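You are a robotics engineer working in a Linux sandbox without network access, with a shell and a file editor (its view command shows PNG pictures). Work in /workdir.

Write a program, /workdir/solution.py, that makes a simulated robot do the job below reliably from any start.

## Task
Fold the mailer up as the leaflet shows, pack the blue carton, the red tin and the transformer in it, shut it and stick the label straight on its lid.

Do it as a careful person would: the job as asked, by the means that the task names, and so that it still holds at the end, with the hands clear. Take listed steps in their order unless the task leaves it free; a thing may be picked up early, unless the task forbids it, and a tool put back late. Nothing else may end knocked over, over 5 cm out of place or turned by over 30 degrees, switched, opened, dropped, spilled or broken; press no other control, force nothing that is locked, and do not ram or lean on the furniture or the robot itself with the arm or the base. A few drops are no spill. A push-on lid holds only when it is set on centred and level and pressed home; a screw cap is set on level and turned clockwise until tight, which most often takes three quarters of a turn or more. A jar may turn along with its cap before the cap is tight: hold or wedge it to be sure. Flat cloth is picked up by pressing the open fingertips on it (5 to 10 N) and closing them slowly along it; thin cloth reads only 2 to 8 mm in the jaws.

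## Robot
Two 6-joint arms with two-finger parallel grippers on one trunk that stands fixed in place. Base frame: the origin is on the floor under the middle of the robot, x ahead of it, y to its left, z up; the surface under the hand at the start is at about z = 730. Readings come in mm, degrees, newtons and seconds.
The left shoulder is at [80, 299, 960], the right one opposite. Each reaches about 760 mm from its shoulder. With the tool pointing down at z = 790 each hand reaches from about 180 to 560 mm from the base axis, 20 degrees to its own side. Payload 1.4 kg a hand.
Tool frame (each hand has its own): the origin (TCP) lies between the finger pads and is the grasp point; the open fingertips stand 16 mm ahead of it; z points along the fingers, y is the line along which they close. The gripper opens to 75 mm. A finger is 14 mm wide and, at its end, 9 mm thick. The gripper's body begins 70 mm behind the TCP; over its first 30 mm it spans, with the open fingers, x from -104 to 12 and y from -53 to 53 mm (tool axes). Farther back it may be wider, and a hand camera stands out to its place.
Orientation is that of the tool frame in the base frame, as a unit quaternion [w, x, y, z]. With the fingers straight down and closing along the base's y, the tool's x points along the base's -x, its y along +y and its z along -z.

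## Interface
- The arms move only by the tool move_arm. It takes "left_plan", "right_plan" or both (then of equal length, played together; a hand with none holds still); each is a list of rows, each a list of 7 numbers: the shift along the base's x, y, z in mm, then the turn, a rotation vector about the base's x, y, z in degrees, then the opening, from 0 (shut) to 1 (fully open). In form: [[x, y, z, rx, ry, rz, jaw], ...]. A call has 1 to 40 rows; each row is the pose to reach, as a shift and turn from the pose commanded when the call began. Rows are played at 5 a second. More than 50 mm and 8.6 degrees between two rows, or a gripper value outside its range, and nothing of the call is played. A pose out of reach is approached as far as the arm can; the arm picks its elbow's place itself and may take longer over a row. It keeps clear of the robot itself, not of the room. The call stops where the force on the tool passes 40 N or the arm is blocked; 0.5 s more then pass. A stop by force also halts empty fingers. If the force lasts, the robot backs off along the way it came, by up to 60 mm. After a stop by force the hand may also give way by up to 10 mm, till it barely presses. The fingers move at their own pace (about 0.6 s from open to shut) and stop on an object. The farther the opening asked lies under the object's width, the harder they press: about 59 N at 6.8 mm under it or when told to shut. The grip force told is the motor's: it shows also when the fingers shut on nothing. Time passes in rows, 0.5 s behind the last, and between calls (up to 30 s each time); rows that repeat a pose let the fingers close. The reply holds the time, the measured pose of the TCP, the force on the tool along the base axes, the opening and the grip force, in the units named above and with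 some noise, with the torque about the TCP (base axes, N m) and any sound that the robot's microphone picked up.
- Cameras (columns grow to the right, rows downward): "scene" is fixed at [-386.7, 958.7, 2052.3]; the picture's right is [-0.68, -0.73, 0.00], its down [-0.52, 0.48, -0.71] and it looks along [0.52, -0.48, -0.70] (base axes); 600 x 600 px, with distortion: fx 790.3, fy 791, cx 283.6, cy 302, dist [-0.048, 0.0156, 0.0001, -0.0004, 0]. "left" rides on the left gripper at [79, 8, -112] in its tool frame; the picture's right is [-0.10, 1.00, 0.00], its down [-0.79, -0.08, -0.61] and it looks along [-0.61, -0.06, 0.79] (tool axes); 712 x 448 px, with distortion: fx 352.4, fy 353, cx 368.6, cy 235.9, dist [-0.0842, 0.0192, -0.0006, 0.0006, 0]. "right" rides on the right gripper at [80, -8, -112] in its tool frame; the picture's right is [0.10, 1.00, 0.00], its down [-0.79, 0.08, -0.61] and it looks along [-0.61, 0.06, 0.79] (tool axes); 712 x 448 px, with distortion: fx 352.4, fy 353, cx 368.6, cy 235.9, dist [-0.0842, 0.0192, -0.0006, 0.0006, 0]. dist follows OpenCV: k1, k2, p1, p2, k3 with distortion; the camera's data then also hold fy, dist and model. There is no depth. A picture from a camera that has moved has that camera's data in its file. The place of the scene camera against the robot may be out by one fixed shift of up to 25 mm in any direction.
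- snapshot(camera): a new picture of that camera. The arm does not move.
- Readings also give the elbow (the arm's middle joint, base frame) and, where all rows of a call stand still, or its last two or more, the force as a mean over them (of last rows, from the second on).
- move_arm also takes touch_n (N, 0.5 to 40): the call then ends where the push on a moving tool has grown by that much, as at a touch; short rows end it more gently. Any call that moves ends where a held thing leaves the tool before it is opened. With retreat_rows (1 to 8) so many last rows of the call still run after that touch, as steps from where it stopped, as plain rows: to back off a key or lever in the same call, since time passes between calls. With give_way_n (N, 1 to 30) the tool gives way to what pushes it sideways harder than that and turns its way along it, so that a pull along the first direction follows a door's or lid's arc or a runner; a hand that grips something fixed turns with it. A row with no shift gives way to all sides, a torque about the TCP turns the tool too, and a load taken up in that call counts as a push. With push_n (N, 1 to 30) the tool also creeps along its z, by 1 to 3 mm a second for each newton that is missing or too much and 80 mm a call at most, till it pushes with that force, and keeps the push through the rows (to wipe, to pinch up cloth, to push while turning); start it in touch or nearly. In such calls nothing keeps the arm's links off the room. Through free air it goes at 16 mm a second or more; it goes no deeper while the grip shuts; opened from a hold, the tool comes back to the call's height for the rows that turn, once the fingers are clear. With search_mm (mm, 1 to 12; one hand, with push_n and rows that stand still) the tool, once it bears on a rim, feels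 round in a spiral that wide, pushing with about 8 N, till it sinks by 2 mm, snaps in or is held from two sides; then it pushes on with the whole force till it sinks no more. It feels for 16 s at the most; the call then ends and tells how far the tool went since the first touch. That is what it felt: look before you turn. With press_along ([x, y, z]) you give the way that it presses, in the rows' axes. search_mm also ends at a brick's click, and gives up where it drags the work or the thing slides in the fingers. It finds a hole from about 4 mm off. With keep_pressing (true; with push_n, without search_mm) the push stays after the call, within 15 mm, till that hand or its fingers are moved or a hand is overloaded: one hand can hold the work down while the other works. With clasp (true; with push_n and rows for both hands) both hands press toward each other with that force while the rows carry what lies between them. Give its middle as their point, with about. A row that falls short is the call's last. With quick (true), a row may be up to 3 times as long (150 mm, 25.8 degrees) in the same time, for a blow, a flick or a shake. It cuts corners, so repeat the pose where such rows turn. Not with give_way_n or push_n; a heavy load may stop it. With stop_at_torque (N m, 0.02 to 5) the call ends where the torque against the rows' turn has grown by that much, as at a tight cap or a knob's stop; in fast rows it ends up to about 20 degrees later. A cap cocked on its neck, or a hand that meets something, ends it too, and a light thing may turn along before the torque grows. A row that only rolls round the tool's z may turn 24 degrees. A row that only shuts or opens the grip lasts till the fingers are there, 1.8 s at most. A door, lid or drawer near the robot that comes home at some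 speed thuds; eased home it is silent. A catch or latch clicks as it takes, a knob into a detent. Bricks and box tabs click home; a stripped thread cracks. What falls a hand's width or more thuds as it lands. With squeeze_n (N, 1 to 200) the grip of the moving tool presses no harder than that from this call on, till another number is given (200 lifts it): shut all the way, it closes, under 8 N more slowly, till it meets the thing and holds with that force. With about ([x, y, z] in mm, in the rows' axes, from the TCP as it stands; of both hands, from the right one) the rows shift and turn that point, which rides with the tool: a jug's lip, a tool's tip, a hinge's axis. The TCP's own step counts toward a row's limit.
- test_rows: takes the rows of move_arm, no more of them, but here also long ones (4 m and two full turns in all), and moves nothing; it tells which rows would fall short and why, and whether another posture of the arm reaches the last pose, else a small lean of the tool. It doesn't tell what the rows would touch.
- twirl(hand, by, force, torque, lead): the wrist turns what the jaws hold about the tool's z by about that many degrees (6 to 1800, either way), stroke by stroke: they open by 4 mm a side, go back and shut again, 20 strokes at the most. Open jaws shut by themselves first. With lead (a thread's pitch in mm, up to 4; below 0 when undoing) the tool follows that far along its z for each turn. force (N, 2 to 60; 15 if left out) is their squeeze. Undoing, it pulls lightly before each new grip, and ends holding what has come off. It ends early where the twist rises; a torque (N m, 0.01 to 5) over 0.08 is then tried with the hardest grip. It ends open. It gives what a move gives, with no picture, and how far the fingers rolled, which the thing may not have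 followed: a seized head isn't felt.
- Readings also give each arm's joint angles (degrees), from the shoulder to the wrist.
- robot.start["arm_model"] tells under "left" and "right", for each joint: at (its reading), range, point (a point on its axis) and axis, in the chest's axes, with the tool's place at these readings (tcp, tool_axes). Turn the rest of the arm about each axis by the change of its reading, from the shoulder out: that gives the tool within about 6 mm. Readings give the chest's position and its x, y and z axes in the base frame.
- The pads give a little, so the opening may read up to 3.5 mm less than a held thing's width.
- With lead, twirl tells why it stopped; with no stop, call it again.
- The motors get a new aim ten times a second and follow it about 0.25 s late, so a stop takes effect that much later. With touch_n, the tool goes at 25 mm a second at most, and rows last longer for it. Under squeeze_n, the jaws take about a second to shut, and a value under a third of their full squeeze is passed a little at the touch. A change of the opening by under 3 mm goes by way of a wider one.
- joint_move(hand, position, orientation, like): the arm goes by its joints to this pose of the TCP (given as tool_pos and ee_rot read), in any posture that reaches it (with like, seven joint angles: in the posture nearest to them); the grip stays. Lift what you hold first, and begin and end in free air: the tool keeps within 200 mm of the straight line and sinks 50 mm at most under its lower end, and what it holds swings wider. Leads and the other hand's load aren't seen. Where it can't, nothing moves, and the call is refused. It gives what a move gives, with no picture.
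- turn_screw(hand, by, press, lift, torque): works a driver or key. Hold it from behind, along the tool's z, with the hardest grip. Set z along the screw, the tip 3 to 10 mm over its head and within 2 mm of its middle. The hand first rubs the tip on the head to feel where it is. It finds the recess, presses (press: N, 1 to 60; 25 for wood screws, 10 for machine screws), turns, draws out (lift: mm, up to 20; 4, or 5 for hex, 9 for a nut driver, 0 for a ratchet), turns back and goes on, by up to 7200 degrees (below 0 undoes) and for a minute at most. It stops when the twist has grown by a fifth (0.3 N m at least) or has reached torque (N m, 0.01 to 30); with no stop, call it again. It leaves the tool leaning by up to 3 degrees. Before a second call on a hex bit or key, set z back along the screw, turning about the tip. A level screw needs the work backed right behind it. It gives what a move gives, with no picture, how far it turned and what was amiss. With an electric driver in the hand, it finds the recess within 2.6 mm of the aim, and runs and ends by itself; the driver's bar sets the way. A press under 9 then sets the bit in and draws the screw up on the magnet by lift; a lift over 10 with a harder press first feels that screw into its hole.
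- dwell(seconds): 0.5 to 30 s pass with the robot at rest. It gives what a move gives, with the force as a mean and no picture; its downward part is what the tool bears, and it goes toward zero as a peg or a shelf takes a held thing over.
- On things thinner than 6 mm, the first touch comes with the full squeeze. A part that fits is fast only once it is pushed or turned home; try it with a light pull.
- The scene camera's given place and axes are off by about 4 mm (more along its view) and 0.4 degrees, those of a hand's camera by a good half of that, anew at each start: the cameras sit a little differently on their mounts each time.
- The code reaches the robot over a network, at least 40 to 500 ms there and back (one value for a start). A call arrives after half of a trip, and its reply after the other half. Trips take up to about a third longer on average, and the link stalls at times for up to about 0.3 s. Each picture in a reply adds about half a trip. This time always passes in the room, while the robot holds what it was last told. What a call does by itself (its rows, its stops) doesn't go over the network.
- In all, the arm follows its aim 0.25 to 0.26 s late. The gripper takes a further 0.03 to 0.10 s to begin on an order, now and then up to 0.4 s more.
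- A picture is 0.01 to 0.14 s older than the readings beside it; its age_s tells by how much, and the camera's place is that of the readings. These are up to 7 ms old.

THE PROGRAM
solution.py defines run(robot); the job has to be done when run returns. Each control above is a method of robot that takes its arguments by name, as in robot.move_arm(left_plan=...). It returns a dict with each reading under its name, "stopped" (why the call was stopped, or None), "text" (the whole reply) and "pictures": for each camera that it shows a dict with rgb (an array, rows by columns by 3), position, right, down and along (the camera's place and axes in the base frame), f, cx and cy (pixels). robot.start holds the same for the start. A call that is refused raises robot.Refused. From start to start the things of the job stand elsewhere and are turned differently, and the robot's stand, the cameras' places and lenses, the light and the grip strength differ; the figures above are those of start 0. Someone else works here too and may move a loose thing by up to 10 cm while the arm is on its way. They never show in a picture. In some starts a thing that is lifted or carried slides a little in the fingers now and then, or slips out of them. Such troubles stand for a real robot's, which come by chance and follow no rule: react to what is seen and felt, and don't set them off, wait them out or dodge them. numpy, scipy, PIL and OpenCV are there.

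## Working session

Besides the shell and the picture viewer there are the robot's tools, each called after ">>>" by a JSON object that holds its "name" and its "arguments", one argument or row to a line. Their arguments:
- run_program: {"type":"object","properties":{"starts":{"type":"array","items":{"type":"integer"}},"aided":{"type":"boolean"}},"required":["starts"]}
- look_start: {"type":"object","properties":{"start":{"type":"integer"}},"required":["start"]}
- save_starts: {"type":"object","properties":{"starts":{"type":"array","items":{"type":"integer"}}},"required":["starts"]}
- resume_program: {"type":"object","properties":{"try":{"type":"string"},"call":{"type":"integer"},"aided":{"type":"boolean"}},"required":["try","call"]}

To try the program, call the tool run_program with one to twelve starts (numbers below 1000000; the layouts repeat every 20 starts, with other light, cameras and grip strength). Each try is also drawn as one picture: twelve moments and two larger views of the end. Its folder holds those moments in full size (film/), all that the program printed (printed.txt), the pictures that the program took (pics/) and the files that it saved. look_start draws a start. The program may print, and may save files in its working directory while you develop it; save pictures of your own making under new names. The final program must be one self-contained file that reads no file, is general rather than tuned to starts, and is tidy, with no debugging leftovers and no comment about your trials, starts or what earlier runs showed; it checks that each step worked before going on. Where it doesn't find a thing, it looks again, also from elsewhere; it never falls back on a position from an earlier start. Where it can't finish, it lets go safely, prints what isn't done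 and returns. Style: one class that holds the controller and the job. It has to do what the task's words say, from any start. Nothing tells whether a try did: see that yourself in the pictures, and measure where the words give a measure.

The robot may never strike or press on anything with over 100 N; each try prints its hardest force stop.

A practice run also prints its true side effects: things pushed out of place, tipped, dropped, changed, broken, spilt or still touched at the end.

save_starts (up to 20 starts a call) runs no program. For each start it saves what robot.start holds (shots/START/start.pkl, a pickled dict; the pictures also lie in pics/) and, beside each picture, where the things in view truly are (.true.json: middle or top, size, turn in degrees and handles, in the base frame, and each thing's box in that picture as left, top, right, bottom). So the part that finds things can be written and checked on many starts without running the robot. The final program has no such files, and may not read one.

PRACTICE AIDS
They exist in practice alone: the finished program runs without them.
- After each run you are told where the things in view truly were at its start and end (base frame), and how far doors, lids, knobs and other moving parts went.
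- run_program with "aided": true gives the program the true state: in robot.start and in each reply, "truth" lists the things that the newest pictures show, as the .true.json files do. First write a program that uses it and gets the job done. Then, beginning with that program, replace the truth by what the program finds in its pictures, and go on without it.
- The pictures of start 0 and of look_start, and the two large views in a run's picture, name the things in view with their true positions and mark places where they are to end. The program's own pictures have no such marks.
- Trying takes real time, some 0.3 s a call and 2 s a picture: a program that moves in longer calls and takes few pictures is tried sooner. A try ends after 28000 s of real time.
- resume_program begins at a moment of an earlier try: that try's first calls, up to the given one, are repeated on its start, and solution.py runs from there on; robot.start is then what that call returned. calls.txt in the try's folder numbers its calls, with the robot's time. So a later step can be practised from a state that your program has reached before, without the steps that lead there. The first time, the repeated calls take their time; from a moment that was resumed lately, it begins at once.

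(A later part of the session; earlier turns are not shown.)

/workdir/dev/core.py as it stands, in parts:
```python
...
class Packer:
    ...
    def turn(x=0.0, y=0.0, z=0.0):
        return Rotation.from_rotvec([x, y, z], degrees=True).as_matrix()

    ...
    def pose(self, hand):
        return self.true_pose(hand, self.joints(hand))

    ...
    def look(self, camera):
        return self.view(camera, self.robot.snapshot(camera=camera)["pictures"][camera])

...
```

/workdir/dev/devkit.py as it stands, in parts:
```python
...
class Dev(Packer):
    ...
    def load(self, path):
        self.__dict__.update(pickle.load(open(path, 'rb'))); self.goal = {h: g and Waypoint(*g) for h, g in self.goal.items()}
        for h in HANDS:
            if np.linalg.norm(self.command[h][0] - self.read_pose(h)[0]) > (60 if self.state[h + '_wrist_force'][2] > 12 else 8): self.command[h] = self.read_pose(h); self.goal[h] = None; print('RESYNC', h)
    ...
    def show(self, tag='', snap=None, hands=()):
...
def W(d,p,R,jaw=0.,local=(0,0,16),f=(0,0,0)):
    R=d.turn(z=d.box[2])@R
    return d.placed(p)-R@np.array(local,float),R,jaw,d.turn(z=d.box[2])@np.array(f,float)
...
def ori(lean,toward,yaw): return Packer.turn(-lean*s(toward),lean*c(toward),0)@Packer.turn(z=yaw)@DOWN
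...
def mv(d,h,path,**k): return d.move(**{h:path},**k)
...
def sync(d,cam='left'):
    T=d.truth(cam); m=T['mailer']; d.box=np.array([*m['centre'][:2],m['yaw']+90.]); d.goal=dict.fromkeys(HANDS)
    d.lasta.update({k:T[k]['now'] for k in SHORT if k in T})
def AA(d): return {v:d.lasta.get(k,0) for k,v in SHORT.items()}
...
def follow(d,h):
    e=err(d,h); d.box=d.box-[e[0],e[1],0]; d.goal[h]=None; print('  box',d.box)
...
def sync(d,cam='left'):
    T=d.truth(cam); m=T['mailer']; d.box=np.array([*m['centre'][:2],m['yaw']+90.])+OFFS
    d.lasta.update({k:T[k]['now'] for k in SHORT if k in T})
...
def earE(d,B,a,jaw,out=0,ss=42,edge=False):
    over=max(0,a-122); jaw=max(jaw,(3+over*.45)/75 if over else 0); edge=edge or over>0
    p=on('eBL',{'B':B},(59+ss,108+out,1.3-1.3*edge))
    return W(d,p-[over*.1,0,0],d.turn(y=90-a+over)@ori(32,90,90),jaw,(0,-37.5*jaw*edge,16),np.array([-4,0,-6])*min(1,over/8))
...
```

View /workdir/pics/m.png

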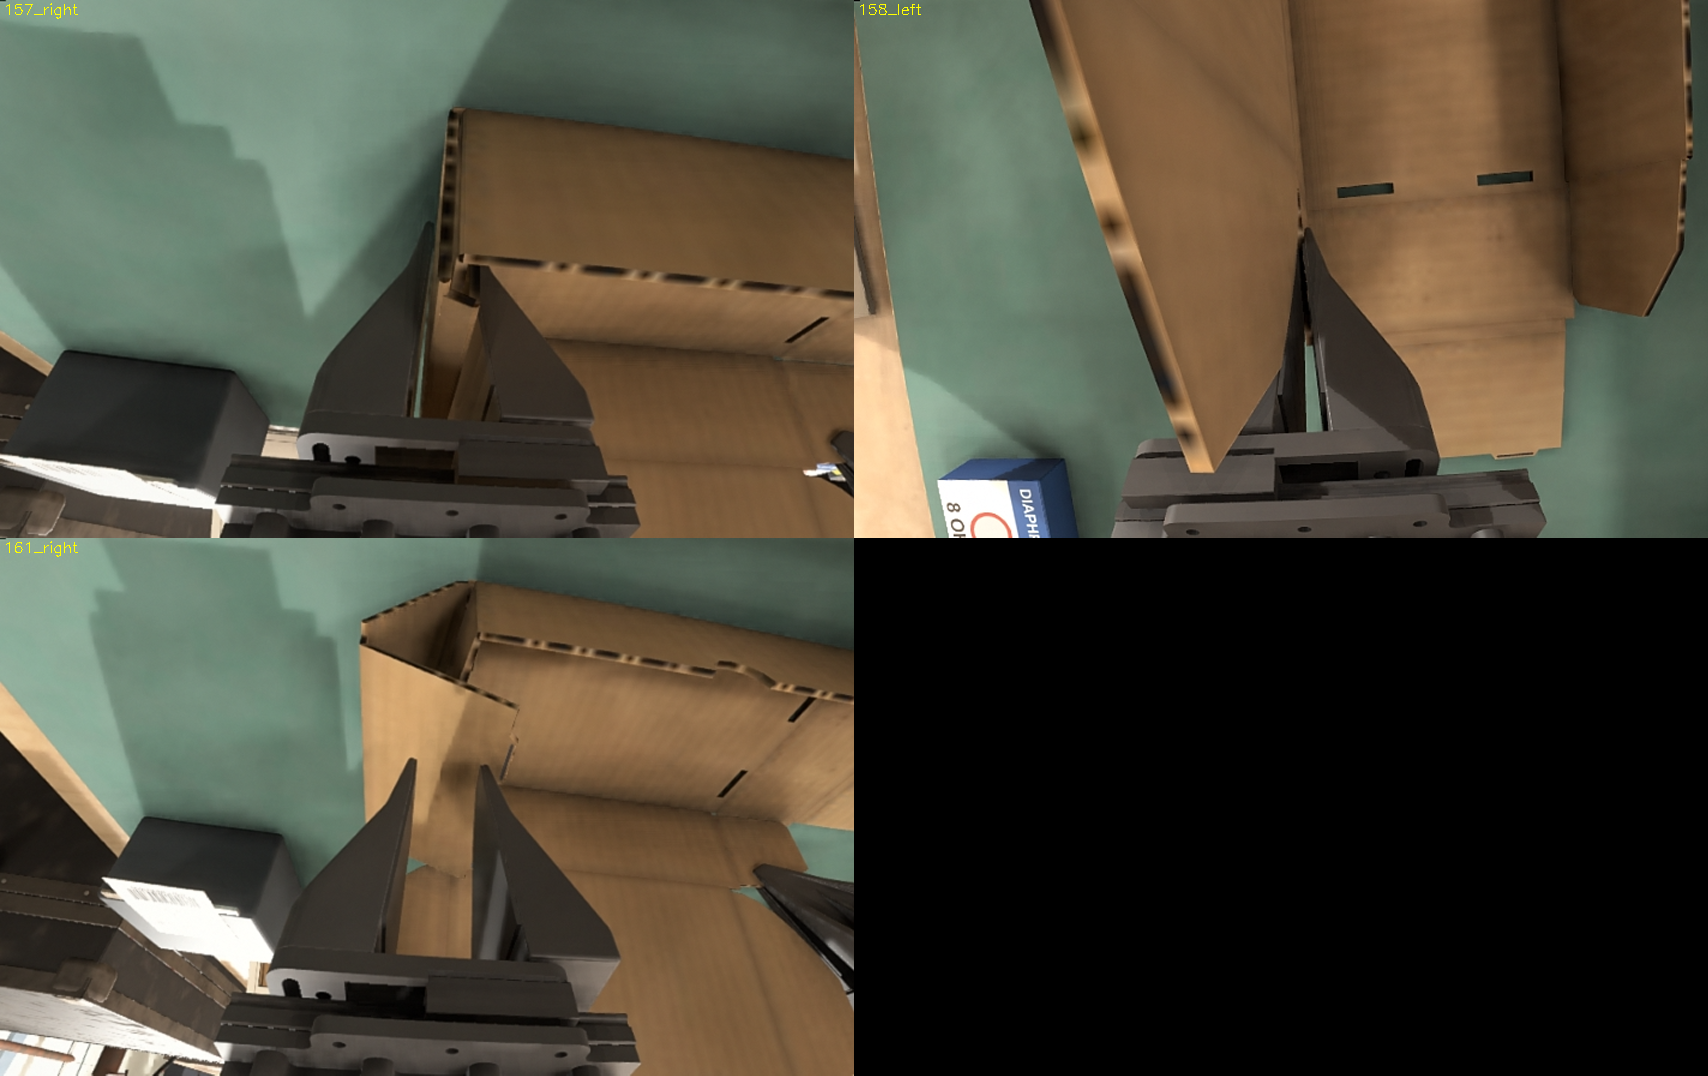

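```bash
cd /workdir; cat dev/plan.py; sed -n 245,298p dev/devkit.py
```

```text
"""vectorised clearance planner. everything in the mailer frame (z above the board)."""
import numpy as np,cv2
from scipy.spatial.transform import Rotation as Ro
np.set_printoptions(precision=1,suppress=True,linewidth=170)
def T(x=0.,y=0.,z=0.): return Ro.from_rotvec([x,y,z],degrees=True).as_matrix()
DOWN=np.diag([-1.,1,-1]); c=lambda a:np.cos(np.radians(a)); s=lambda a:np.sin(np.radians(a))
U=lambda v:v/np.linalg.norm(v,axis=-1,keepdims=True)
LAY=[(316,52),(322,166),(378,175),(425,60)]
def ori(lean,toward,yaw):
    """top of the tool leans by `lean` toward compass direction `toward` (0=+x, 90=+y); yaw about own axis"""
    return T(-lean*s(toward),lean*c(toward),0)@T(z=yaw)@DOWN
def tool_spheres(jaw):
    S=[];L=[]
    for sg in(-1,1):
        y=sg*37.5*jaw
        for z,x0,th in((12.2,-7,7.5),(5,-13,8),(-3,-21,10),(-13,-31,13),(-25,-43,16),(-38,-55,19),(-52,-85,23)):
            r=th/2
            for x in np.linspace(x0+r,7-r,int((7-x0)/th)+1): S.append((x,y+sg*r,z,r)); L.append(('tip' if z>0 else 'fin')+'-+'[sg>0])
    for x in np.linspace(-91,-1,6):
        for y in np.linspace(-40,40,5): S.append((x,y,-80,15)); L.append('body')
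    for x in(-99,7):
        for y in(-48,48):
            for z in(-75,-95): S.append((x,y,z,6)); L.append('body')
    for z in(-110,-130,-151,-171): S.append((-44,0,z,33)); L.append('wrist')
    S+= [(88,0,-127,19),(60,0,-115,8),(35,0,-105,8),(10,0,-100,10)]; L+=['cam']*4
    return np.array(S),L
def arm(hand,M,pos,R,jaw):
    """pos (N,3) TCP in the mailer frame, R (N,3,3). returns spheres (N,K,4), labels, joint margin (N), joints"""
    base=np.array([60-M[0],(300 if hand=='left' else -300)-M[1],219.])
    W=pos+R@np.array([-44,0,-166.]); t=R[:,:,2]
    r=W-base; r[:,2]=0; r=U(r); n=np.cross([0,0,1.],r); Z=np.array([0,0,1.])
    l=U(t-np.sum(t*n,1,keepdims=True)*n); u=np.cross(l,n)
    j6=90+np.degrees(np.arcsin(np.clip(np.sum(t*n,1),-1,1)))
    J5=W-74*l; Sh=base+20*r; d=J5-Sh; a=np.sum(d*r,1); b=d[:,2]; D=np.hypot(a,b)
    ce=(D**2-264**2-252.2**2)/(2*264*252.2); el=np.arccos(np.clip(ce,-1,1))
    j2=np.arctan2(a,b)-np.arctan2(252.2*np.sin(el),264+252.2*np.cos(el))
    E=Sh+264*(np.sin(j2)[:,None]*r+np.cos(j2)[:,None]*Z)
    j5=(np.degrees(np.arctan2(np.sum(l*r,1),l[:,2])-j2-el)-13.76+180)%360-180
    j7=np.degrees(np.arctan2(np.sum(np.cross(-R[:,:,0],u)*t,1),np.sum(-R[:,:,0]*u,1)))
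    j4=np.degrees(el)+13.76
    marg=np.min([88-abs(j5),88-abs(j6-90),118-abs(j7),j4-35,175-j4],0)
    S,L=tool_spheres(jaw); out=[np.concatenate([pos[:,None]+np.einsum('nij,kj->nki',R,S[:,:3]),np.broadcast_to(S[None,:,3:],(len(pos),len(S),1))],2)]; L=list(L)
    def add(a,b,rad,k,name):
        w=np.linspace(0,1,k)[None,:,None]; P=a[:,None]*(1-w)+b[:,None]*w
        out.append(np.concatenate([P,np.full(P.shape[:2]+(1,),rad)],2)); L.extend([name]*k)
    add(W+45*u,W+80*u,31,3,'motor'); add(W+60*u,J5+10*u,28,3,'link4'); add(J5-12*n,J5+12*n,34,2,'j5'); add(J5,E,30,8,'fore')
    return np.concatenate(out,1),np.array(L),marg,np.stack([np.degrees(j2),j4,j5,j6,j7],1)
def boxd(S,lo,hi):
    q=np.maximum(np.array(lo)-S[...,:3],S[...,:3]-np.array(hi))
    return np.linalg.norm(np.maximum(q,0),axis=-1)+np.minimum(q.max(-1),0)-S[...,3]
def rect(x0,x1,y0,y1): return [(x0,y0),(x1,y0),(x1,y1),(x0,y1)]
PAN={'floor':(None,None,None,rect(-59,59,-93,93)),'F':('floor',(-59,0),(0,1,0),rect(-117.5,-59,-90,90)),'B':('floor',(59,0),(0,-1,0),rect(59,117.5,-90,90)),
 'lid':('B',(117.5,0),(0,-1,0),rect(117.5,232,-82,82)),'flap':('lid',(232,0),(0,-1,0),[(232,-78),(270,-78),(284,-62),(284,62),(270,78),(232,78)])}
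for k,g in(('L',1),('R',-1)):
    m=lambda P,sx=1:[(sx*x,g*y) for x,y in P]; ear=[(62,90),(115.5,90),(113.5,120),(99.5,146),(62,146)]
    PAN['eF'+k]=('F',(0,90*g),(g,0,0),m(ear,-1)); PAN['eB'+k]=('B',(0,90*g),(g,0,0),m(ear))
    PAN['w'+k]=('lid',(0,82*g),(g,0,0),m([(119,82),(226,82),(208,132),(168,132),(137,113),(122,94)]))
    PAN['o'+k]=('floor',(0,93*g),(g,0,0),m(rect(-60.5,60.5,93,151.5))); PAN['t'+k]=('o'+k,(0,151.5*g),(g,0,0),m(rect(-57,57,151.5,158.5))); PAN['i'+k]=('t'+k,(0,158.5*g),(g,0,0),m(rect(-55,55,158.5,216)))
def frames(A):
    F={}
    for k,(par,piv,ax,_) in PAN.items():
        if par is None: F[k]=(np.eye(3),np.zeros(3)); continue
        R=T(*(np.array(ax)*A.get(k,0))); p=np.array([*piv,1.3]); R0,t0=F[par]; F[k]=(R0@R,R0@(p-R@p)+t0)
    if 'root' in A:
        R0,t0=F[A['root']]; F={k:(R0.T@R,R0.T@(t-t0)) for k,(R,t) in F.items()}
    return F
def on(k,A,p): R,t=frames(A)[k]; return R@np.array(p,float)+t
def paneld(S,k,fr,side=None):
    R,t=fr[k]; P=(S[...,:3]-t)@R; V=np.array(PAN[k][3],float); E=np.roll(V,-1,0)-V
    N=U(E[:,::-1]*[1,-1]); N*=np.sign(np.sum((V-V.mean(0))*N,1))[:,None]
    d=(P[...,:2]@N.T-np.sum(V*N,1)).max(-1); z=abs(P[...,2]-1.3)-1.3
    if side is not None: z=np.where((side!=0)&(z<25),side*(P[...,2]-1.3)-1.3,z)
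    return np.hypot(np.maximum(d,0),np.maximum(z,0))+np.minimum(np.maximum(d,z),0)-S[...,3]
SHIFT=np.zeros(2)
def clear(hand,pt,R,A,jaw=0.,local=(0,0,16),work=(),lay=LAY,other=None,goods=False):
    """dict of clearances (N,) for orientations R with tool point `local` at pt. work: panels the fingers may touch"""
    R=np.asarray(R).reshape(-1,3,3); pos=np.array(pt,float)-R@np.array(local,float); fr=frames(A); out={}
    def put(k,v): out[k]=np.minimum(out.get(k,999),v)
    for i,M in enumerate(lay):
        M=M+SHIFT; S,L,m,J=arm(hand,M,pos,R,jaw); put('joint',m*1.5); S0=S; SR=S+[*SHIFT,0,0]
        tip=np.char.startswith(L,'tip'); fin=np.char.startswith(L,'fin')
        sel=np.ones(len(L),bool) if i==0 else np.isin(L,['motor','link4','j5','fore'])
        put('shelf',boxd(S,[-500,-900,49],[165-M[0],900,134]).min(1)+5)
        put('feeder',np.minimum(boxd(SR[:,sel],[146,-335,0],[266,-215,75]),boxd(SR[:,sel],[123,-310,73],[213,-240,77])).min(1))
        put('bench',np.minimum(boxd(SR[:,sel],[-500,378,-50],[325,900,138]),boxd(SR[:,sel],[-400,490,0],[300,900,450])).min(1)-4)
        put('leaflet',((300-SR[:,sel,0])*c(35)+(S[:,sel,2]+11)*s(35)-S[:,sel,3]).min(1))
        put('board',(S[...,2]-S[...,3])[:,~tip&~fin].min(1)); put('boardf',(S[...,2]-S[...,3])[:,fin].min(1)+8)
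        if goods and i==0: put('goods',np.minimum(boxd(SR,[-5,232,0],[320,400,23]),boxd(SR,[95,160,0],[320,400,23])).min(1)+2)
        for k in PAN:
            if i==0:
                mine=(tip|fin)&(np.char.endswith(L,'-+'[int(local[1]>0)]) if jaw>.2 else True)
                d=paneld(S,k,fr,mine*work[k] if k in work else None)
                d=d+np.where(tip,14 if k in work or abs(fr[k][0][2,2])>.999 else 6,np.where(fin,7,0))
            else: d=paneld(S[:,sel],k,fr)
            put(k,d.min(1))
        if other is not None:
            oh,op,oR,oj=other; B=arm(oh,M,np.array([op],float)-oR@[0,0,16.],oR[None],oj)[0][0]
            d2=(S[...,:3]**2).sum(-1)[...,None]+(B[:,:3]**2).sum(-1)-2*S[...,:3]@B[:,:3].T
            put('arm',(np.sqrt(np.maximum(d2,0))-S[...,3:]-B[:,3]).min((1,2))-10)
    return out
def worst(o,i=0,n=3): return ' '.join('%s %.0f'%(k,v) for v,k in sorted((v[i],k) for k,v in o.items())[:n])
def search(hand,path,leans=range(0,66,10),towards=range(0,360,20),yaws=range(-140,141,20),top=6,keep=None,**kw):
    G=[(a,b,y) for a in leans for b in (towards if a else [0]) for y in yaws]
    if keep: G=[g for g in G if keep(ori(*g))]
    R=np.array([ori(*g) for g in G]); tot={}
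    for st in path:
        k2=dict(kw); k2.update(st[2] if len(st)>2 else {})
        for k,v in clear(hand,st[0],R,st[1],**k2).items(): tot[k]=np.minimum(tot.get(k,999),v)
    sc=np.min(list(tot.values()),0)
    for i in np.argsort(-sc)[:top]: print('  ',G[i],worst(tot,i))
if __name__=='__main__':
    import sys; sys.path.insert(0,'/workdir/dev')
    from geo import Packer,Fake,Q
    p=Packer(Fake(9))
    for h,g in(('left',(40,100,-30)),('right',(30,250,60))):
        R=ori(*g); pos=np.array([10,20,30.])
        print(arm(h,(324,65),pos[None],R[None],0)[3],np.degrees(Q(p,h,pos+[324,65,741],R)))

from scipy.spatial.transform import Slerp
def mixR(keys,a):
    xs=sorted(keys); return Slerp(xs,Ro.from_matrix([ori(*keys[x]) for x in xs]))(np.clip(a,xs[0],xs[-1])).as_matrix()
def dp(hand,steps,leans=range(0,81,10),towards=range(0,360,15),yaws=range(-135,136,15),cap=18,turn=.25,keep=None,**kw):
    """steps: [(tag,pt,A,opts)]; best orientation sequence"""
    G=[(a,b,y) for a in leans for b in (towards if a else [0]) for y in yaws]
    if keep: G=[g for g in G if keep(g)]
    R=np.array([ori(*g) for g in G]); Q=Ro.from_matrix(R).as_quat(); cand=[]
    for st in steps:
        k2=dict(kw); k2.update(st[3] if len(st)>3 else {})
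        o=clear(hand,st[1],R,st[2],**k2); sc=np.min(list(o.values()),0); i=np.argsort(-sc)[:400]
        cand.append((i,np.maximum(cap-sc[i],0)**2/8,o))
    cost=cand[0][1]; back=[]
    for (i0,_,_),(i1,c1,_) in zip(cand,cand[1:]):
        ang=np.degrees(2*np.arccos(np.clip(abs(Q[i0]@Q[i1].T),0,1))); tot=cost[:,None]+turn*ang+.004*ang**2
        back.append(tot.argmin(0)); cost=tot.min(0)+c1
    j=[cost.argmin()]
    for b in back[::-1]: j.append(b[j[-1]])
    for st,(i,_,o),k in zip(steps,cand,j[::-1]): print('  ',st[0],G[i[k]],worst(o,i[k]))
def earpt(e,A,psi,r=42,ss=22,n=8):
    g=1 if e[2]=='L' else -1; sx=-1 if e[1]=='F' else 1
    return on(e,{**A,e:psi},(sx*(59+ss),g*(90+r),-n))
def rollpose(g,o,phi,fwd=16,x0=0,u=None,gap=0):
    """pose of the rolling hand: returns point, R, jaw, local, angles"""
    k='L' if g>0 else 'R'; A={'o'+k:o,'t'+k:phi/2,'i'+k:phi/2}; tot=o+phi
    u=np.interp(tot,[90,135,240,270],[57,47,45,38]) if u is None else u
    lam=np.interp(tot,[0,45,115,165,200,240,270],[2,15,30,35,17,5,0])
    R=T(y=-fwd)@T(x=-g*lam)@DOWN
    tip=on('i'+k,A,(x0,g*(158.5+u),-4.5))
    w=np.interp(tot,[110,150],[0,1])*np.clip(((94.3+gap-g*tip[1])-3.75*c(lam)+np.interp(tot,[150,175],[12,0]))/c(lam),0,75)
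    return tip,R,w/75,(0,-g*(w/2+3.75),12),A
ROLL=[(3,2),(8,5),(16,10),(28,18),(42,26),(56,35),(70,45),(78,55),(84,65),(88,75),(90,90),(90,110),(90,130),(90,150),(90,165),(90,180)]
def earpose(e,A,psi,r=46,ss=15):
    g=1 if e[2]=='L' else -1; back=e[1]=='B'; sx=1 if back else -1
    pitch=np.interp(psi,[30,80,150],[8,0,-20 if g>0 else -14]) if back else np.interp(psi,[30,90],[-10,-4])
    R=T(y=pitch)@(ori(26,90,np.interp(psi,[40,130],[88,70])) if g>0 else ori(51,270,90))
    w=np.interp(psi,[55,90],[30,0])
    return earpt(e,A,psi,r=np.interp(psi,[30,90],[r,r-3]),ss=ss,n=4.5),R,w/75,(5 if g>0 else -4,-sx*(w/2+3.75),14)
def rots(P):
    """(N,3) rows of pitch (about y, + = top toward +x), lean (about x, + = top toward +y), yaw"""
    P=np.atleast_2d(P); return Ro.from_euler('YXZ',P*[1,-1,1],degrees=True).as_matrix()@DOWN
def rot(*p): return rots(p)[0]
def cem(hand,keys,x0,steps,sd=15,n=90,it=14,cap=20,smooth=.01,lay=(LAY[0],LAY[1],LAY[2],LAY[3]),free=None,show=True,**kw):
    """keys: parameter values of the keyframes; steps: (u,pt,A,opts); returns keyframe (pitch,lean,yaw) rows"""
    rng=np.random.default_rng(0); mu=np.array(x0,float); sg=np.full(mu.shape,float(sd))*(1 if free is None else np.array(free)); best=(1e9,mu)
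    def ev(X):
        cost=smooth*(np.diff(X,axis=1)**2).sum((1,2))/10; outs=[]
        for u,pt,A,*o in steps:
            wt=np.array([np.interp(u,keys,e) for e in np.eye(len(keys))]); k2=dict(kw,**(o[0] if o else {}))
            R=rots(np.einsum('k,nkj->nj',wt,X)); R=k2.pop('pre',np.eye(3))@R; out=clear(hand,pt,R,A,lay=lay,**k2); outs.append(out)
            cost=cost+sum(np.maximum(cap-v,0)**3 for v in out.values())/100
        return cost,outs
    for _ in range(it):
        X=mu+sg*rng.standard_normal((n,*mu.shape)); X[0]=best[1]; X[1]=mu; cost,_=ev(X); o=np.argsort(cost); el=X[o[:n//7]]
        best=(cost[o[0]],X[o[0]]); sg=.5*sg+.5*np.sqrt(((el-mu)**2).mean(0)); mu=el.mean(0)
    X=np.round(best[1]); cost,outs=ev(X[None]); print('cost %.0f'%cost[0],{k:tuple(int(v) for v in x) for k,x in zip(keys,X)})
    if show:
        seen={}
        for st,o in zip(steps,outs):
            for k,v in o.items(): seen.setdefault(st[0],{})[k]=np.minimum(seen.get(st[0],{}).get(k,999),v)
        print('  '+' | '.join('%s: %s'%(u,worst(o,0,2)) for u,o in seen.items()))
    return X
EARS={'eBR':{-8:(20,-60,68),40:(2,-60,60),90:(-19,-50,82),150:(-24,-48,90)},'eFR':{-8:(-16,-48,86),40:(-18,-52,90),90:(-3,-52,80),150:(5,-52,76)},
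      'eBL':{-8:(12,21,84),40:(15,27,86),90:(-10,32,82),150:(-30,35,70)},'eFL':{-8:(-17,32,76),40:(-20,33,82),90:(-10,35,86),150:(1,36,87)}}
def key(K,u): return rot(*[np.interp(u,list(K),[v[j] for v in K.values()]) for j in range(3)])
def earpose(e,A,psi,r=46,ss=0):
    sx=1 if e[1]=='B' else -1; w=np.interp(psi,[25,85,100,115],[{'eBR':70,'eBL':50}.get(e,34),10,10,0])
    return earpt(e,A,psi,r=r,ss=ss+np.interp(psi,[0,70,100,150],[12,20,21,19]),n=4.5),key(EARS[e],psi),w/75,(0,-sx*(w/2+3.75),14)
def rollpose(g,a,x0=-6,gap=0):
    """a: 0..90 = the chain's rise, 90..270 = the roll"""
    k='L' if g>0 else 'R'; o=min(a,90); phi=a-o; A={'o'+k:o,'t'+k:phi/2,'i'+k:phi/2}
    u=np.interp(a,[22,55,90,240,270],[57,38,40,42,40]); n=np.interp(a,[22,55],[1.5,-4.5])
    lam=np.interp(a,[8,28,90,180,225,255,270],[2,35,30,30,17,5,0])
    R=rot(-np.interp(a,[0,120],[16,23]),g*lam,0)
    tip=on('i'+k,A,(x0,g*(158.5+u),n))
    w=np.interp(a,[110,150],[0,1])*np.clip(((94.3+gap-g*tip[1])-3.75*c(lam)+np.interp(a,[150,200],[12,0]))/c(lam),0,75)
    edge=np.interp(a,[22,55],[1,0])
    return tip,R,w/75,(7*edge,-g*(w/2+3.75+3.75*edge),12+4*edge),A
def rollpose(g,o,phi,x0=-6,gap=0):
    k='L' if g>0 else 'R'; t=min(90,phi*.75); A={'o'+k:o,'t'+k:t,'i'+k:phi-t}; a=o+phi
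    lam=np.interp(a,[60,130,180,225,255,270],[42,32,30,17,5,0])
    R=rot(-np.interp(a,[0,120],[16,23]),g*lam,0)
    tip=on('i'+k,A,(x0,g*(158.5+np.interp(a,[130,240,270],[38,42,40])),-4.5))
    w=np.interp(a,[125,160],[0,1])*np.clip(((94.3+gap-g*tip[1])-3.75*c(lam)+np.interp(a,[150,200],[12,0]))/c(lam),0,75)
    return tip,R,w/75,(0,-g*(w/2+3.75),12),A
def rollpose(g,o,phi,x0=-9,gap=0,pitch=22):
    k='L' if g>0 else 'R'; t=min(90,phi*.75); A={'o'+k:o,'t'+k:t,'i'+k:phi-t}; a=o+phi
    lam=np.interp(a,[60,130,180,225,255,270],[42,32,30,17,5,0])
    R=rot(-np.interp(a,[70,170],[8,pitch]),g*lam,0)
    tip=on('i'+k,A,(x0,g*(158.5+np.interp(a,[130,240,270],[38,42,40])),-4.5))
    w=np.interp(a,[125,160],[0,1])*np.clip(((94.3+gap-g*tip[1])-3.75*c(lam)+np.interp(a,[150,200],[12,0]))/c(lam),0,75)
    return tip,R,w/75,(0,-g*(w/2+3.75),12),A
def rollpose(g,o,phi,x0=-9,gap=0,pitch=22,lean=30):
    k='L' if g>0 else 'R'; t=min(90,phi*.75); A={'o'+k:o,'t'+k:t,'i'+k:phi-t}; a=o+phi
    lam=np.interp(a,[60,130,180,225,255,270],[lean,30,30,17,5,0])
    R=rot(-np.interp(a,[70,170],[14,pitch]),g*lam,0)
    tip=on('i'+k,A,(x0,g*(158.5+np.interp(a,[36,100,240,270],[48,38,42,40])),-4.5))
    w=np.interp(a,[125,160],[0,1])*np.clip(((94.3+gap-g*tip[1])-3.75*c(lam)+np.interp(a,[150,200],[12,0]))/c(lam),0,75)
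    return tip,R,w/75,(0,-g*(w/2+3.75),12),A
        f=np.array([0,-g*np.interp(a,[0,10,25,55,90],[5,4,3.5,2,0]),0])+n*np.interp(a,[25,60,100,120,240,265],[0,1,2,3,3,0])
        return W(d,p-[0,0,np.interp(a,[0,25,55],[2.5,3,0])],R,J if jaw is None else jaw,L,f*s)
    R=d.turn(y=-16)@d.turn(x=-2*g)@DOWN; L=(7,-7.5*g,16)
    S=lambda y,z,f=0:W(d,[-6,g*y,z],R,0,L,(0,-g*f,0))
    mv(d,h,[S(200,110),S(222,60)]); z0=board(d,h,(-6,222*g),R,0,L)
    mv(d,h,[S(222,z0-1),S(215,z0-1,5),S(215,z0-1,5)]+[S(93+122.6*c(a),z0+122.6*s(a)-a/8,5) for a in (2,5,10,16)],step=10); d.show('first',hands=[h])
    mv(d,h,[S(214,15,3),S(220,4),S(223,2),S(223,z0-2.5)],hold=1); d.show('down')
    mv(d,h,[S(221,z0-1),S(215,z0-1,5)]+[S(93+122.6*c(a),z0+122.6*s(a)-1.5,5) for a in (2,5)],step=10)
    for part in ((9,14,20),(26,32,40),(48,56,70),(80,90),(105,120,135),(150,165,180),(195,210,225),(240,252,262)):
        mv(d,h,[P(q) for q in part],step=12); d.show('%s'%(part[-1],),hands=[h])
        if ang(d,'o'+k)<min(part[-1],90)-35: raise RuntimeError('lost')
        if part[-1] in (180,262): d.look('scene'); d.look(h)
    mv(d,h,[P(270,jaw=.15),P(270,jaw=0)],hold=4); d.show('squeezed w%.1f'%d.state[h+'_width'],hands=[h])
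    p,R,J,f=P(270,jaw=.3); mv(d,h,[(p,R,J),(p,R,J),(p-90*R[:,2],R,J)]); d.show('off')
def chain_tip(o,t,i): return 93+58.5*c(o)+7*c(o+t)+57.1*c(o+t+i), 58.5*s(o)+7*s(o+t)+57.1*s(o+t+i)
def crease_side(d,h):
    g=SIDE[h]
    R=d.turn(y=-16)@d.turn(x=-2*g)@DOWN; L=(7,-7.5*g,16)
    S=lambda y,z,f=0:W(d,[-6,g*y,z],R,0,L,(0,-g*f,0))
    mv(d,h,via(d,h,S(0,0)[1])+[S(222,110),S(222,60)]); z0=board(d,h,(-6,222*g),R,0,L)
    def T(o,t,i,f=5,sink=1.5):
        y,z=chain_tip(o,t,i); return S(y,z0+z-sink,f)
    mv(d,h,[S(222,z0-1),S(215,z0-1,5),S(215,z0-1,5),T(1,1,1),T(3,3,2),T(5,5,4),T(8,7,6)],step=10); d.show('first',hands=[h])
    mv(d,h,[S(214,15,3),S(220,4),S(223,2),S(223,z0-2.5)],hold=1); d.show('down')
    mv(d,h,[S(221,z0-1),S(215,z0-1,5),T(1,1,1),T(3,3,2),T(5,5,4),T(7,10,7),T(8,20,10,4,2.5),T(8,33,12,4,3),T(8,48,14,3,3)],step=10,hold=4); d.show('second',hands=[h])
    mv(d,h,[T(5,38,8,1,3),T(0,27,2,0,3),S(222,26)],step=10); d.show('back',hands=[h])
def roll(d,h):
    g=SIDE[h]; k='L' if g>0 else 'R'
    def P(o,phi,s=1,gap=0,jaw=None,out=0):
        p,R,J,L,A=rollpose(g,o,phi,gap=gap); n=frames(A)['i'+k][0][:,2]
        return W(d,p+[0,g*out,0],R,J if jaw is None else jaw,L,n*np.interp(o+phi,[30,60,130,240,265],[0,2,2.5,3,0]))
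    mv(d,h,[P(-7,40,out=40),P(-7,40,out=10)]); d.show('under',hands=[h])
    for part in (((-5,40),(5,40),(18,40)),((32,40),(46,40),(60,40)),((75,40),(88,42),(90,55)),((90,72),(90,90)),((90,105),(90,120),(90,135)),((90,150),(90,162),(90,172))):
        mv(d,h,[P(*q) for q in part],step=12); d.show('%s'%(part[-1],),hands=[h])
        if ang(d,'o'+k)<min(part[-1][0],90)-35: raise RuntimeError('lost')
        if part[-1][1] in (90,172): d.look('scene'); d.look(h)
    mv(d,h,[P(90,180,jaw=.15),P(90,180,jaw=0)],hold=4); d.show('squeezed w%.1f'%d.state[h+'_width'],hands=[h])
    p,R,J,f=P(90,180,jaw=.3); mv(d,h,[(p,R,J),(p,R,J),(p-90*R[:,2],R,J)]); d.show('off')
def hold_floor(d,h):
    g=SIDE[h]; hold(d,h,(-41,47*g),rot(-2,21*g,-86*g),over=130); d.show('held',hands=[h])
def unhold(d,h):
    g=SIDE[h]; p,R=d.pose(h); mv(d,h,[(p,R,0),(p+[4,0,20],R,0),(p+[4,25*g,90],R,0),(p+[4,110*g,130],R,0)])
def roll(d,h):
    g=SIDE[h]; k='L' if g>0 else 'R'; other=HANDS[g>0]
    def P(o,phi,s=1,gap=2,jaw=None,out=0):
        p,R,J,L,A=rollpose(g,o,phi,gap=gap); n=frames(A)['i'+k][0][:,2]
        f=n*np.interp(o+phi,[30,60,130,240,265],[0,2,2.5,3,0]); f[1]*=np.interp(o+phi,[100,130],[1,0])
        return W(d,p+[0,g*out,0],R,J if jaw is None else jaw,L,f)
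    p,R,J,f=P(-4,40,out=26); mv(d,h,[(p-25*R[:,2],R,J),(p,R,J),P(-4,40,out=10)]); d.show('under',hands=[h])
    for part in (((0,40),(8,40),(18,40),(32,40),(46,40),(60,40)),((75,40),(84,44),(85,55)),((85,72),(85,90)),((85,105),(85,115)),((85,125),(85,135)),((86,150),(88,162),(89,172))):
        mv(d,h,[P(*q) for q in part],step=12); d.show('%s'%(part[-1],),hands=[h])
        if ang(d,'o'+k)<min(part[-1][0],90)-35: raise RuntimeError('lost')
        if part[-1][1]==135: unhold(d,other)
    mv(d,h,[P(90,180,jaw=.15,gap=0),P(90,180,jaw=0,gap=0)],hold=4); d.show('squeezed w%.1f'%d.state[h+'_width'],hands=[h])
```

```bash
cd /workdir; cat dev/e15.py; echo ------; cat dev/e20.py; echo -----; cat dev/e22.py; echo ----; cat runs/062_start9/log.txt | tail -40; cat dev/build.sh dev/last.sh dev/pics.sh
```

```text
def main(robot):
    d = Dev(robot,'/workdir/runs/012_start9/cal.pkl')
    h='right'
    hold(d,'left',(95,70),ori(40,70,-95)); d.look('left'); d.show('held',hands=['left'])
    y=25; R=d.turn(y=-4)@ori(28,270,90); L=(7,37.5,16); H=7
    P=lambda x,z,f=0,fz=0:W(d,[x,y,z],R,1,L,(f,0,fz))
    mv(d,h,[P(-110,100),P(-121,40)]); z0=board(d,h,(-121,y),R,1,L); d.show('z0 %.1f'%z0,hands=[h])
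    K={25:R,60:ori(42,235,80)}
    A=lambda b:{'root':'B','B':b,'F':b/4}
    def Q(b,k=1,sink=0):
        return W(d,on('F',A(b),(-117.5+sink,y,0))+[1,0,z0-2],mixR(K,b),1,L,(k*np.interp(b,[20,45,65],[H,5,2]),0,0))
    mv(d,h,[P(-121,z0-1),P(-116,z0-1,H),P(-116,z0-1,H)]+[Q(b) for b in (2,5,10,16)],step=10); d.show('first',hands=[h])
    mv(d,h,[Q(8),P(-119,4),P(-123,2),P(-123,z0-2.5)],hold=1); d.show('down',hands=[h])
    mv(d,h,[P(-121,z0-1),P(-116,z0-1,H),Q(2)],step=10)
    for part in ((5,10,16,24),(32,40,48),(56,64),(70,76,82)):
        mv(d,h,[Q(b,1,max(0,b-62)) for b in part]); d.show('b %d'%part[-1],hands=HANDS)
        if ang(d,'B')<part[-1]/3: d.look('scene'); return
    d.state=d.robot.dwell(seconds=5); d.show('held',hands=HANDS); d.look('scene');d.look(h)
    mv(d,h,[Q(b,.3,20) for b in (70,60,50)]); d.show('back',hands=HANDS)
    d.look(h); d.look('scene')
------
def main(robot):
    d = Dev(robot,'/workdir/runs/038_start9/s57.pkl')
    walls(d); print(d.box); sync(d); print(d.box,AA(d))
    hold_floor(d,'left')
    for e in ('eBR','eFR'): fold_ear(d,'right',e,155)
    crease_side(d,'right'); roll1(d,'right'); upright_walls(d); roll2(d,'right'); d.look('right'); d.look('scene')
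-----
def main(robot):
    d = Dev(robot,'/workdir/runs/064_start9/s114.pkl'); h='right'; b=d.box; sync(d,'right'); print(d.box,AA(d)); d.box=b
    p,R=d.pose(h)
    mv(d,h,[(p,R,0)],hold=4,squeeze_n=8); d.show('light w%.1f g%.0f'%(d.state[h+'_width'],d.state[h+'_grasp_force']),hands=[h])
    for z,f in((1,5),(2,10),(3,15),(5,20),(7,24)):
        mv(d,h,[(p-[0,0,z],R,0,np.array([0,0,-f]))],hold=2); d.show('press %d w%.1f'%(z,d.state[h+'_width']),hands=[h])
    d.look('right'); d.look('left')
    p,R=d.pose(h)
    mv(d,h,[(p,R,0),(p,R,.15),(p,R,.2),(p,R,.3)],hold=2); d.show('open',hands=[h])
    mv(d,h,[(p-90*R[:,2],R,.3)],hold=2); d.show('off',hands=[h]); d.look('right')
----
F free #69 M(329,64,743) y0 t1 F=82.3 eFR=-1.4 l err[0.2 0.3 0.4] F[ 2.7  0.6 -0.2] r err[-2.7 -0.5  1.5] F[ 1.8  1.5 -0.5]
122 #71 M(327,63,743) y-1 t1 B=119 l err[-0.3  0.9 -0.9] F[0.3 0.2 3. ]
  box [334.5  66.3  -0.3]
top #72 M(323,63,743) y0 t0 B=131 lid=0.4 eBL=2.2 oL=-1.3 tL=1.1 l err[-1.6  0.6 -0.9] F[2.7 0.2 6.6]
held #73 B=133 eBL=1 l err[-0.   0.7 -0.6] F[ 1.9 -0.4  3.6]
repinched w1.6 #74 M(330,63,746) y0 t3 B=84.9 eBL=0.3 oL=0.1 l err[ 0.3  1.1 -1.3] F[-1.9  0.6  0. ]
released #75 M(329,63,742) y0 t0 B=75.7 eBL=1.5 l err[-0.6  1.1  2. ] F[-2.1 -1.5  0.4]
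[334.5  66.3  -0.3]
[334.6  62.3   0. ] {'F': 81.7, 'B': 75.7, 'lid': 0.2, 'flap': 0, 'wL': 0.6, 'wR': 0, 'eFL': -0.8, 'eFR': -1.4, 'eBL': 1.5, 'eBR': 0, 'oL': 0.1, 'tL': 1.0, 'iL': 0.0, 'oR': 0.3, 'tR': 0, 'iR': 0}
  hold [-42.8  48.5   1. ] [-2.5, 2.8, 25.9]
held #78  l err[ 1.8 -1.4 -0.3] F[-2.5  2.8 25.9]
at #79 wR=0.7 r err[0.8 1.7 1.8] F[ 2.4 -0.9  0. ]
eBR 45 #80 B=74.9 eBR=45.5 r err[-0.7  1.3  1.2] F[ 2.4 -0.1 -2. ]
eBR 90 #81 B=73.9 eBR=94.5 r err[ 1.8 -0.4  1.5] F[-0.3 -1.9  1.6]
eBR 155 #82 B=68.9 eBR=160 r err[-3.5  3.2  1.9] F[-1.4 -2.1  1.4]
rel #84 eBR=81.4 r err[-2.1  1.5  3.6] F[-0.1  1.6 -2.2]
at #85  r err[1.  1.1 3.4] F[-0.3 -0.2  3.3]
eFR 45 #86 F=84.8 eFR=48.4 r err[-0.7  2.5  2.7] F[-1.8 -0.5  0.7]
eFR 90 #87 M(330,63,742) y0 t0 F=86.5 eFR=93.7 r err[-1.1  0.5  0.8] F[-1.4 -2.4  0.8]
eFR 155 #88 F=82.7 eFR=161 r err[3.4 1.7 1.5] F[ 0.7 -1.8  1.5]
rel #90 F=80.8 eFR=82.7 r err[-1.4  1.4  3.8] F[ 0.3  1.6 -2.2]
first #96 oR=6.5 tR=5.1 iR=4.7 r err[ 0.4 -2.1  2.7] F[ 2.2 -2.9 -2.1]
down #97 M(330,62,742) y0 t0 oR=0.2 tR=1 iR=1.1
second #98 oR=6.2 tR=41.9 iR=15.9 r err[0.6 4.6 2.2] F[-1.4 -3.3  1.3]
back #99 oR=0.7 tR=18.6 iR=3.4 r err[-0.3  1.2  1.9] F[ 2.2  1.6 -1.4]
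under #100  r err[-0.3  1.7  3.2] F[ 1.7 -1.7 -0.2]
(60, 40) #101 oR=51.2 tR=46.5 iR=12.7 r err[-1.2 -0.7 -0.2] F[-1.6 -1.9  0.4]
(85, 55) #102 F=79.8 eFR=87.3 eBR=85.6 oR=80.6 tR=51.4 r err[-0.1  1.3  1.7] F[-1.1 -0.9  2.6]
(85, 90) #103 eFR=88.9 eBR=92.2 oR=87.4 tR=50.5 iR=42.4 r err[ 0.7 -1.4  1.1] F[1.9 1.4 2.5]
before F #104 iR=43.3 l err[ 2.2  0.7 -0.8] F[-0.2 -0.1  1.7]
F up #105 F=88.8 l err[2.7 0.3 0.5] F[-3.2  0.8 -0.2] r err[ 0.6 -1.1  1.4] F[ 0.9 -0.2  4.1]
straddle #107 F=83.5 iR=44.2 l err[ 2.3 -1.1  0.9] F[ 3.4 -0.4 -1.1]
pinched w1.7 #108 M(328,61,743) y2 t0 wR=-0.7 eBL=-2 eBR=89.4 oR=88.3 tR=51.5 iR=43.1 l err[ 3.1 -0.2  0.7] F[ 2.8  0.1 -0.1] r err[ 0.3 -0.1  2.2] F[-0.8  0.   2.6]
(85, 112) #109 M(331,61,743) y4 t0 eBL=-3.6 oR=85.3 tR=74.4 iR=48.7 r err[-3.3  5.2  3.6] F[-1.1 -3.8  2.9]
(85, 135) #111 M(332,60,742) y5 t0 oR=87.9 tR=77.3 iR=60 r err[-3.5  3.3 -0.7] F[-0.2 -2.7  3.6]
(88, 162) #112 M(332,61,742) y4 t0 oR=88.8 tR=87 iR=75 r err[-3.1  1.7 -2.7] F[-1.3 -2.5  3.3]
(89, 172) #114 tR=71.3 iR=98.8 r err[-2.   0.9 -1.6] F[-0.9 -1.2  2.5]
squeezed w8.6 #115 M(333,63,743) y2 t0 eFR=89.9 eBL=-1.5 oR=90.3 iR=109 r err[-1.1  0.2 -2. ] F[-2.5 -2.6  2. ]
off #116 M(334,62,743) y3 t0 wR=-1.4 iR=108
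real 283 s
#!/bin/bash
cd /workdir; cat dev/core.py dev/devkit.py $1 > solution.py; python3 -m py_compile solution.py
#!/bin/bash
cd /workdir; n=$(ls runs | tail -1 | cut -d_ -f1); for d in runs/${n}_*; do echo "== $d"; cut -c1-${1:-220} $d/log.txt; done
#!/bin/bash
# montage of the last k pictures of the last run
cd /workdir; d=runs/$(ls runs | tail -1); python3 dev/mont.py pics/m.png ${2:-2} ${3:-0.8} $(ls $d/pics/*.png | tail -${1:-4})
```

```bash
cd /workdir; python3 -c "
import json,glob
f=sorted(glob.glob('shots/9/pics/*.true.json'))
for x in f:
    T=json.load(open(x))
    T=T if isinstance(T,list) else T.get('things',T)
    print(x)
    for t in T:
        if 'right' in t['name'] or t['name'] in('mailer','mailer inside') or 'label' in t['name'] or 'flap' in t['name'] or 'lid' in t['name']: print(t)
    break
"; ls runs/062_start9; cat runs/062_start9/calls.txt | tail -12; cat runs/062_start9/printed.txt | tail
```

```text
shots/9/pics/000_left.true.json
{'name': 'mailer', 'centre': [324.0, 65.0, 742.0], 'size': [186.0, 118.0, 3.0], 'yaw': -90.0, 'tilt': 0, 'foot_top_z': [741.0, 744.0], 'box': [-8, 14, 194, 174]}
{'name': 'mailer inside', 'top': [328.0, 65.0, 744.0], 'size': [142.0, 91.0], 'yaw': -90.0}
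{'name': 'label', 'centre': [492.0, -210.0, 816.0], 'size': [70.0, 90.0, 0.0], 'yaw': -90.0, 'tilt': 0, 'foot_top_z': [815.0, 817.0], 'box': [-7, 313, 0, 319]}
{'name': 'mailer right front ear', 'centre': [237.0, -51.0, 742.0], 'handles': [[241.0, -72.0, 742.0]], 'moves': 'turns', 'axis': [-1.0, 0.0, 0.0], 'pivot': [235.0, -25.0, 742.0], 'now': -0.0, 'shut_open': [90.0, 0.0]}
{'name': 'mailer right outer wall', 'centre': [324.0, -58.0, 742.0], 'moves': 'turns', 'axis': [-1.0, 0.0, 0.0], 'pivot': [324.0, -28.0, 742.0], 'now': 0.0, 'shut_open': [90.0, 0.0], 'box': [-8, 113, 43, 182]}
{'name': 'mailer right wall top', 'centre': [324.0, -90.0, 742.0], 'moves': 'turns', 'axis': [-1.0, 0.0, 0.0], 'pivot': [324.0, -86.0, 742.0], 'now': -0.0, 'shut_open': [90.0, 0.0], 'box': [-8, 171, 0, 180]}
{'name': 'mailer right inner wall', 'centre': [324.0, -122.0, 742.0], 'handles': [[324.0, -143.0, 742.0]], 'moves': 'turns', 'axis': [-1.0, 0.0, 0.0], 'pivot': [324.0, -93.0, 742.0], 'now': -0.0, 'shut_open': [90.0, 0.0]}
{'name': 'mailer right back ear', 'centre': [411.0, -51.0, 742.0], 'handles': [[407.0, -72.0, 742.0]], 'moves': 'turns', 'axis': [-1.0, 0.0, 0.0], 'pivot': [413.0, -25.0, 742.0], 'now': 0.0, 'shut_open': [90.0, 0.0], 'box': [11, 174, 77, 214]}
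calls.txt
film
film.png
k.txt
log.txt
pics
printed.txt
s100.pkl
s101.pkl
s102.pkl
s103.pkl
s104.pkl
s105.pkl
s107.pkl
s108.pkl
s109.pkl
s111.pkl
s112.pkl
s114.pkl
s115.pkl
s116.pkl
s59.pkl
s60.pkl
s61.pkl
s62.pkl
s63.pkl
s65.pkl
s67.pkl
s68.pkl
s69.pkl
s71.pkl
s72.pkl
s73.pkl
s74.pkl
s75.pkl
s78.pkl
s79.pkl
s80.pkl
s81.pkl
s82.pkl
s84.pkl
s85.pkl
s86.pkl
s87.pkl
s88.pkl
s90.pkl
s96.pkl
s97.pkl
s98.pkl
s99.pkl
solution.py
107 234.8 s move_arm
108 237.0 s move_arm
109 239.0 s move_arm
110 240.1 s move_arm
111 241.3 s move_arm
112 242.4 s move_arm
113 244.2 s move_arm
114 245.4 s move_arm
115 247.3 s move_arm
116 249.1 s move_arm
117 249.2 s snapshot
118 249.4 s snapshot
```

```bash
cd /workdir; cat runs/065_start9/log.txt | cut -c1-250; tail -22 runs/064_start9/log.txt | cut -c1-250
```

```text
[336.6  61.3   2. ] {'F': 83.0, 'B': 68.9, 'lid': 0.2, 'flap': 0, 'wL': 0.6, 'wR': 2.5, 'eFL': -0.8, 'eFR': 90.0, 'eBL': -0.2, 'eBR': 90.0, 'oL': 0.2, 'tL': 0.8, 'iL': -0.0, 'oR': 90.4, 'tR': 68.7, 'iR': 111.3}
light w9.5 g12 #116  r err[-0.5  1.5  1.1] F[-3.8 -4.6  4.7]
press 1 w10.0 #117 M(331,62,742) y2 t0  r err[-0.4  2.3  1.7] F[-3.8 -2.7  9.1]
press 2 w10.1 #118  r err[0.1 2.2 3. ] F[-1.4 -1.6 11.5]
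press 3 w10.0 #119  r err[0.7 2.4 5.9] F[-1.2 -0.3 10.2]
press 5 w10.1 #120  r err[1.3 2.6 6.2] F[-0.6 -1.1 21.6]
press 7 w10.1 #121  r err[3.  2.8 5.8] F[-1.3 -2.4 28. ]
open #124 B=89.1 r err[-1.8  3.9 -2.7] F[-0.8 -2.5 16.4]
off #125 M(326,61,745) y-1 t1 wR=-1.5 eFR=81.4 eBL=1.4 eBR=86.5 oL=1.2 oR=53.5 tR=38.6 iR=67.2 r err[-4.1  2.   4.5] F[-0.6  0.1 -1.4]
real 23 s
[331.6  59.3   3. ] {'F': 83.5, 'B': 68.9, 'lid': 0.2, 'flap': 0, 'wL': 0.6, 'wR': -1.3, 'eFL': -0.8, 'eFR': 89.5, 'eBL': -2.2, 'eBR': 89.5, 'oL': 0.2, 'tL': 0.8, 'iL': 0.0, 'oR': 89.7, 'tR': 46.4, 'iR': 48.1}
(85, 112) #110 M(329,59,742) y4 t0 wR=2.5 eBL=-3.5 oR=88.5 tR=67.1 iR=55.7 r err[-7.6  6.6  3.5] F[-1.7 -6.4  6.8]
(85, 135) #111 M(332,58,743) y6 t0 eBL=-5.1 oR=87.1 iR=74.7 r err[-5.8  5.3  3.8] F[ 0.  -1.5  1.9]
(88, 162) #112 M(330,59,743) y4 t0 eBL=-3.7 oR=88.6 tR=73.4 iR=88.9 r err[-2.8  2.4  1.6] F[-0.9 -3.2  1.2]
(89, 172) #113 M(330,60,742) y4 t0 oR=90 tR=68.1 iR=112 r err[-1.2  4.9  2.3] F[-1.  -1.9  3.2]
squeezed w8.5 #114 M(331,62,743) y2 t0 eBL=-0.2 r err[1.4 1.5 2. ] F[-3.2 -4.3  2.5]
off #115 M(325,62,745) y-1 t1 wR=-1.5 eFR=81.8 eBL=2.2 eBR=86.2 oL=1.2 oR=51.4 tR=38.6 iR=62.3
over #117 M(327,63,742) y0 t0 eFR=85.8 eBL=0.9 tR=44.6 iR=73.1 r err[-0.7 -0.2 -0.8] F[-2.6 -1.6  7.5]
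press 62 #118 eFR=94.4 eBR=87.2 oR=55.4 r err[-0.6 -4.6 -3.5] F[-2.8  0.5 12.2]
press 60 #119 eFR=105 oR=61.1 r err[-0.7 -9.7 -3.5] F[-2.2  1.6 16. ]
press 59 #120 eFR=114 eBR=87.9 oR=65.1 r err[ -0.7 -13.4  -2.9] F[-3.4  1.6 18.1]
press 58 #121 M(327,62,742) y0 t0 F=91.2 eFR=129 oR=71.8 r err[  0.2 -18.8  -1.2] F[-2.3  2.  18.3]
press 57 #122 F=92.3 eFR=131 oR=72.7 r err[  1.9 -16.5   1.1] F[-4.2  1.9 24.8]
off #123 M(328,62,743) y0 t0 eFR=81.4 eBR=86.9 oR=51.8 tR=38.7 iR=62.3 r err[-0.9 -0.8  4.6] F[ 0.1  1.7 -1.2]
real 31 s
```

```bash
cd /workdir
cat > dev/e22.py <<'E'
def main(robot):
    d = Dev(robot,'/workdir/runs/038_start9/s57.pkl')
    h='right'; y=25; E=lambda *a,**k:earE(d,*a,**k)
    def G(b,f,jaw=0,depth=14,out=0,mid=False,F=8):
        over=max(0,f-122); A={'root':'B','B':b,'F':f}; jaw=max(jaw,(3+over*.45)/75 if over else 0)
        p=on('F',A,(-117.5+depth-out*.7,y-out*.7,0))
        return W(d,p+[over*.1,0,0],d.turn(y=b+f-over-90)@ori(52,270,90),jaw,(0,1.3 if mid else max(1.3,37.5*jaw),16),F*np.array([.45,0,-.9])*min(1,over/8))
    mv(d,h,[G(52,3,1),G(52,3,.6),G(52,3,.25)]); mv(d,h,[G(52,3,0)],hold=3); d.show('pinched w%.1f'%d.state[h+'_width'],hands=[h])
    p,R=d.pose('left'); mv(d,'left',[(p,R,0),(p-30*R[:,2],R,0),(p-100*R[:,2]+[0,40,40],R,0)]); d.show('off',hands=[h])
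    mv(d,h,[G(b,f) for b,f in ((45,12),(35,28),(25,45),(15,63),(6,80),(0,90),(0,100),(0,112),(0,122))],hold=1); d.show('122',hands=[h]); follow(d,h)
    mv(d,h,[G(0,f) for f in (127,132,138,144,149)],hold=1); d.show('top',hands=[h])
    for F in (14,20,26,30):
        mv(d,h,[G(0,150,F=F)],hold=3); d.show('F %d'%F,hands=[h])
    d.state=d.robot.dwell(seconds=8); d.show('held',hands=[h]); d.look('right'); d.show('x')
    mv(d,h,[G(0,f) for f in (144,138,130,123)]+[G(0,f,.22) for f in (116,109,102,96,90,85,80,75)],hold=2); d.show('eased',hands=[h]); sync(d,'right'); print(AA(d))
E
dev/build.sh dev/e22.py
```

```text
(no output)
```

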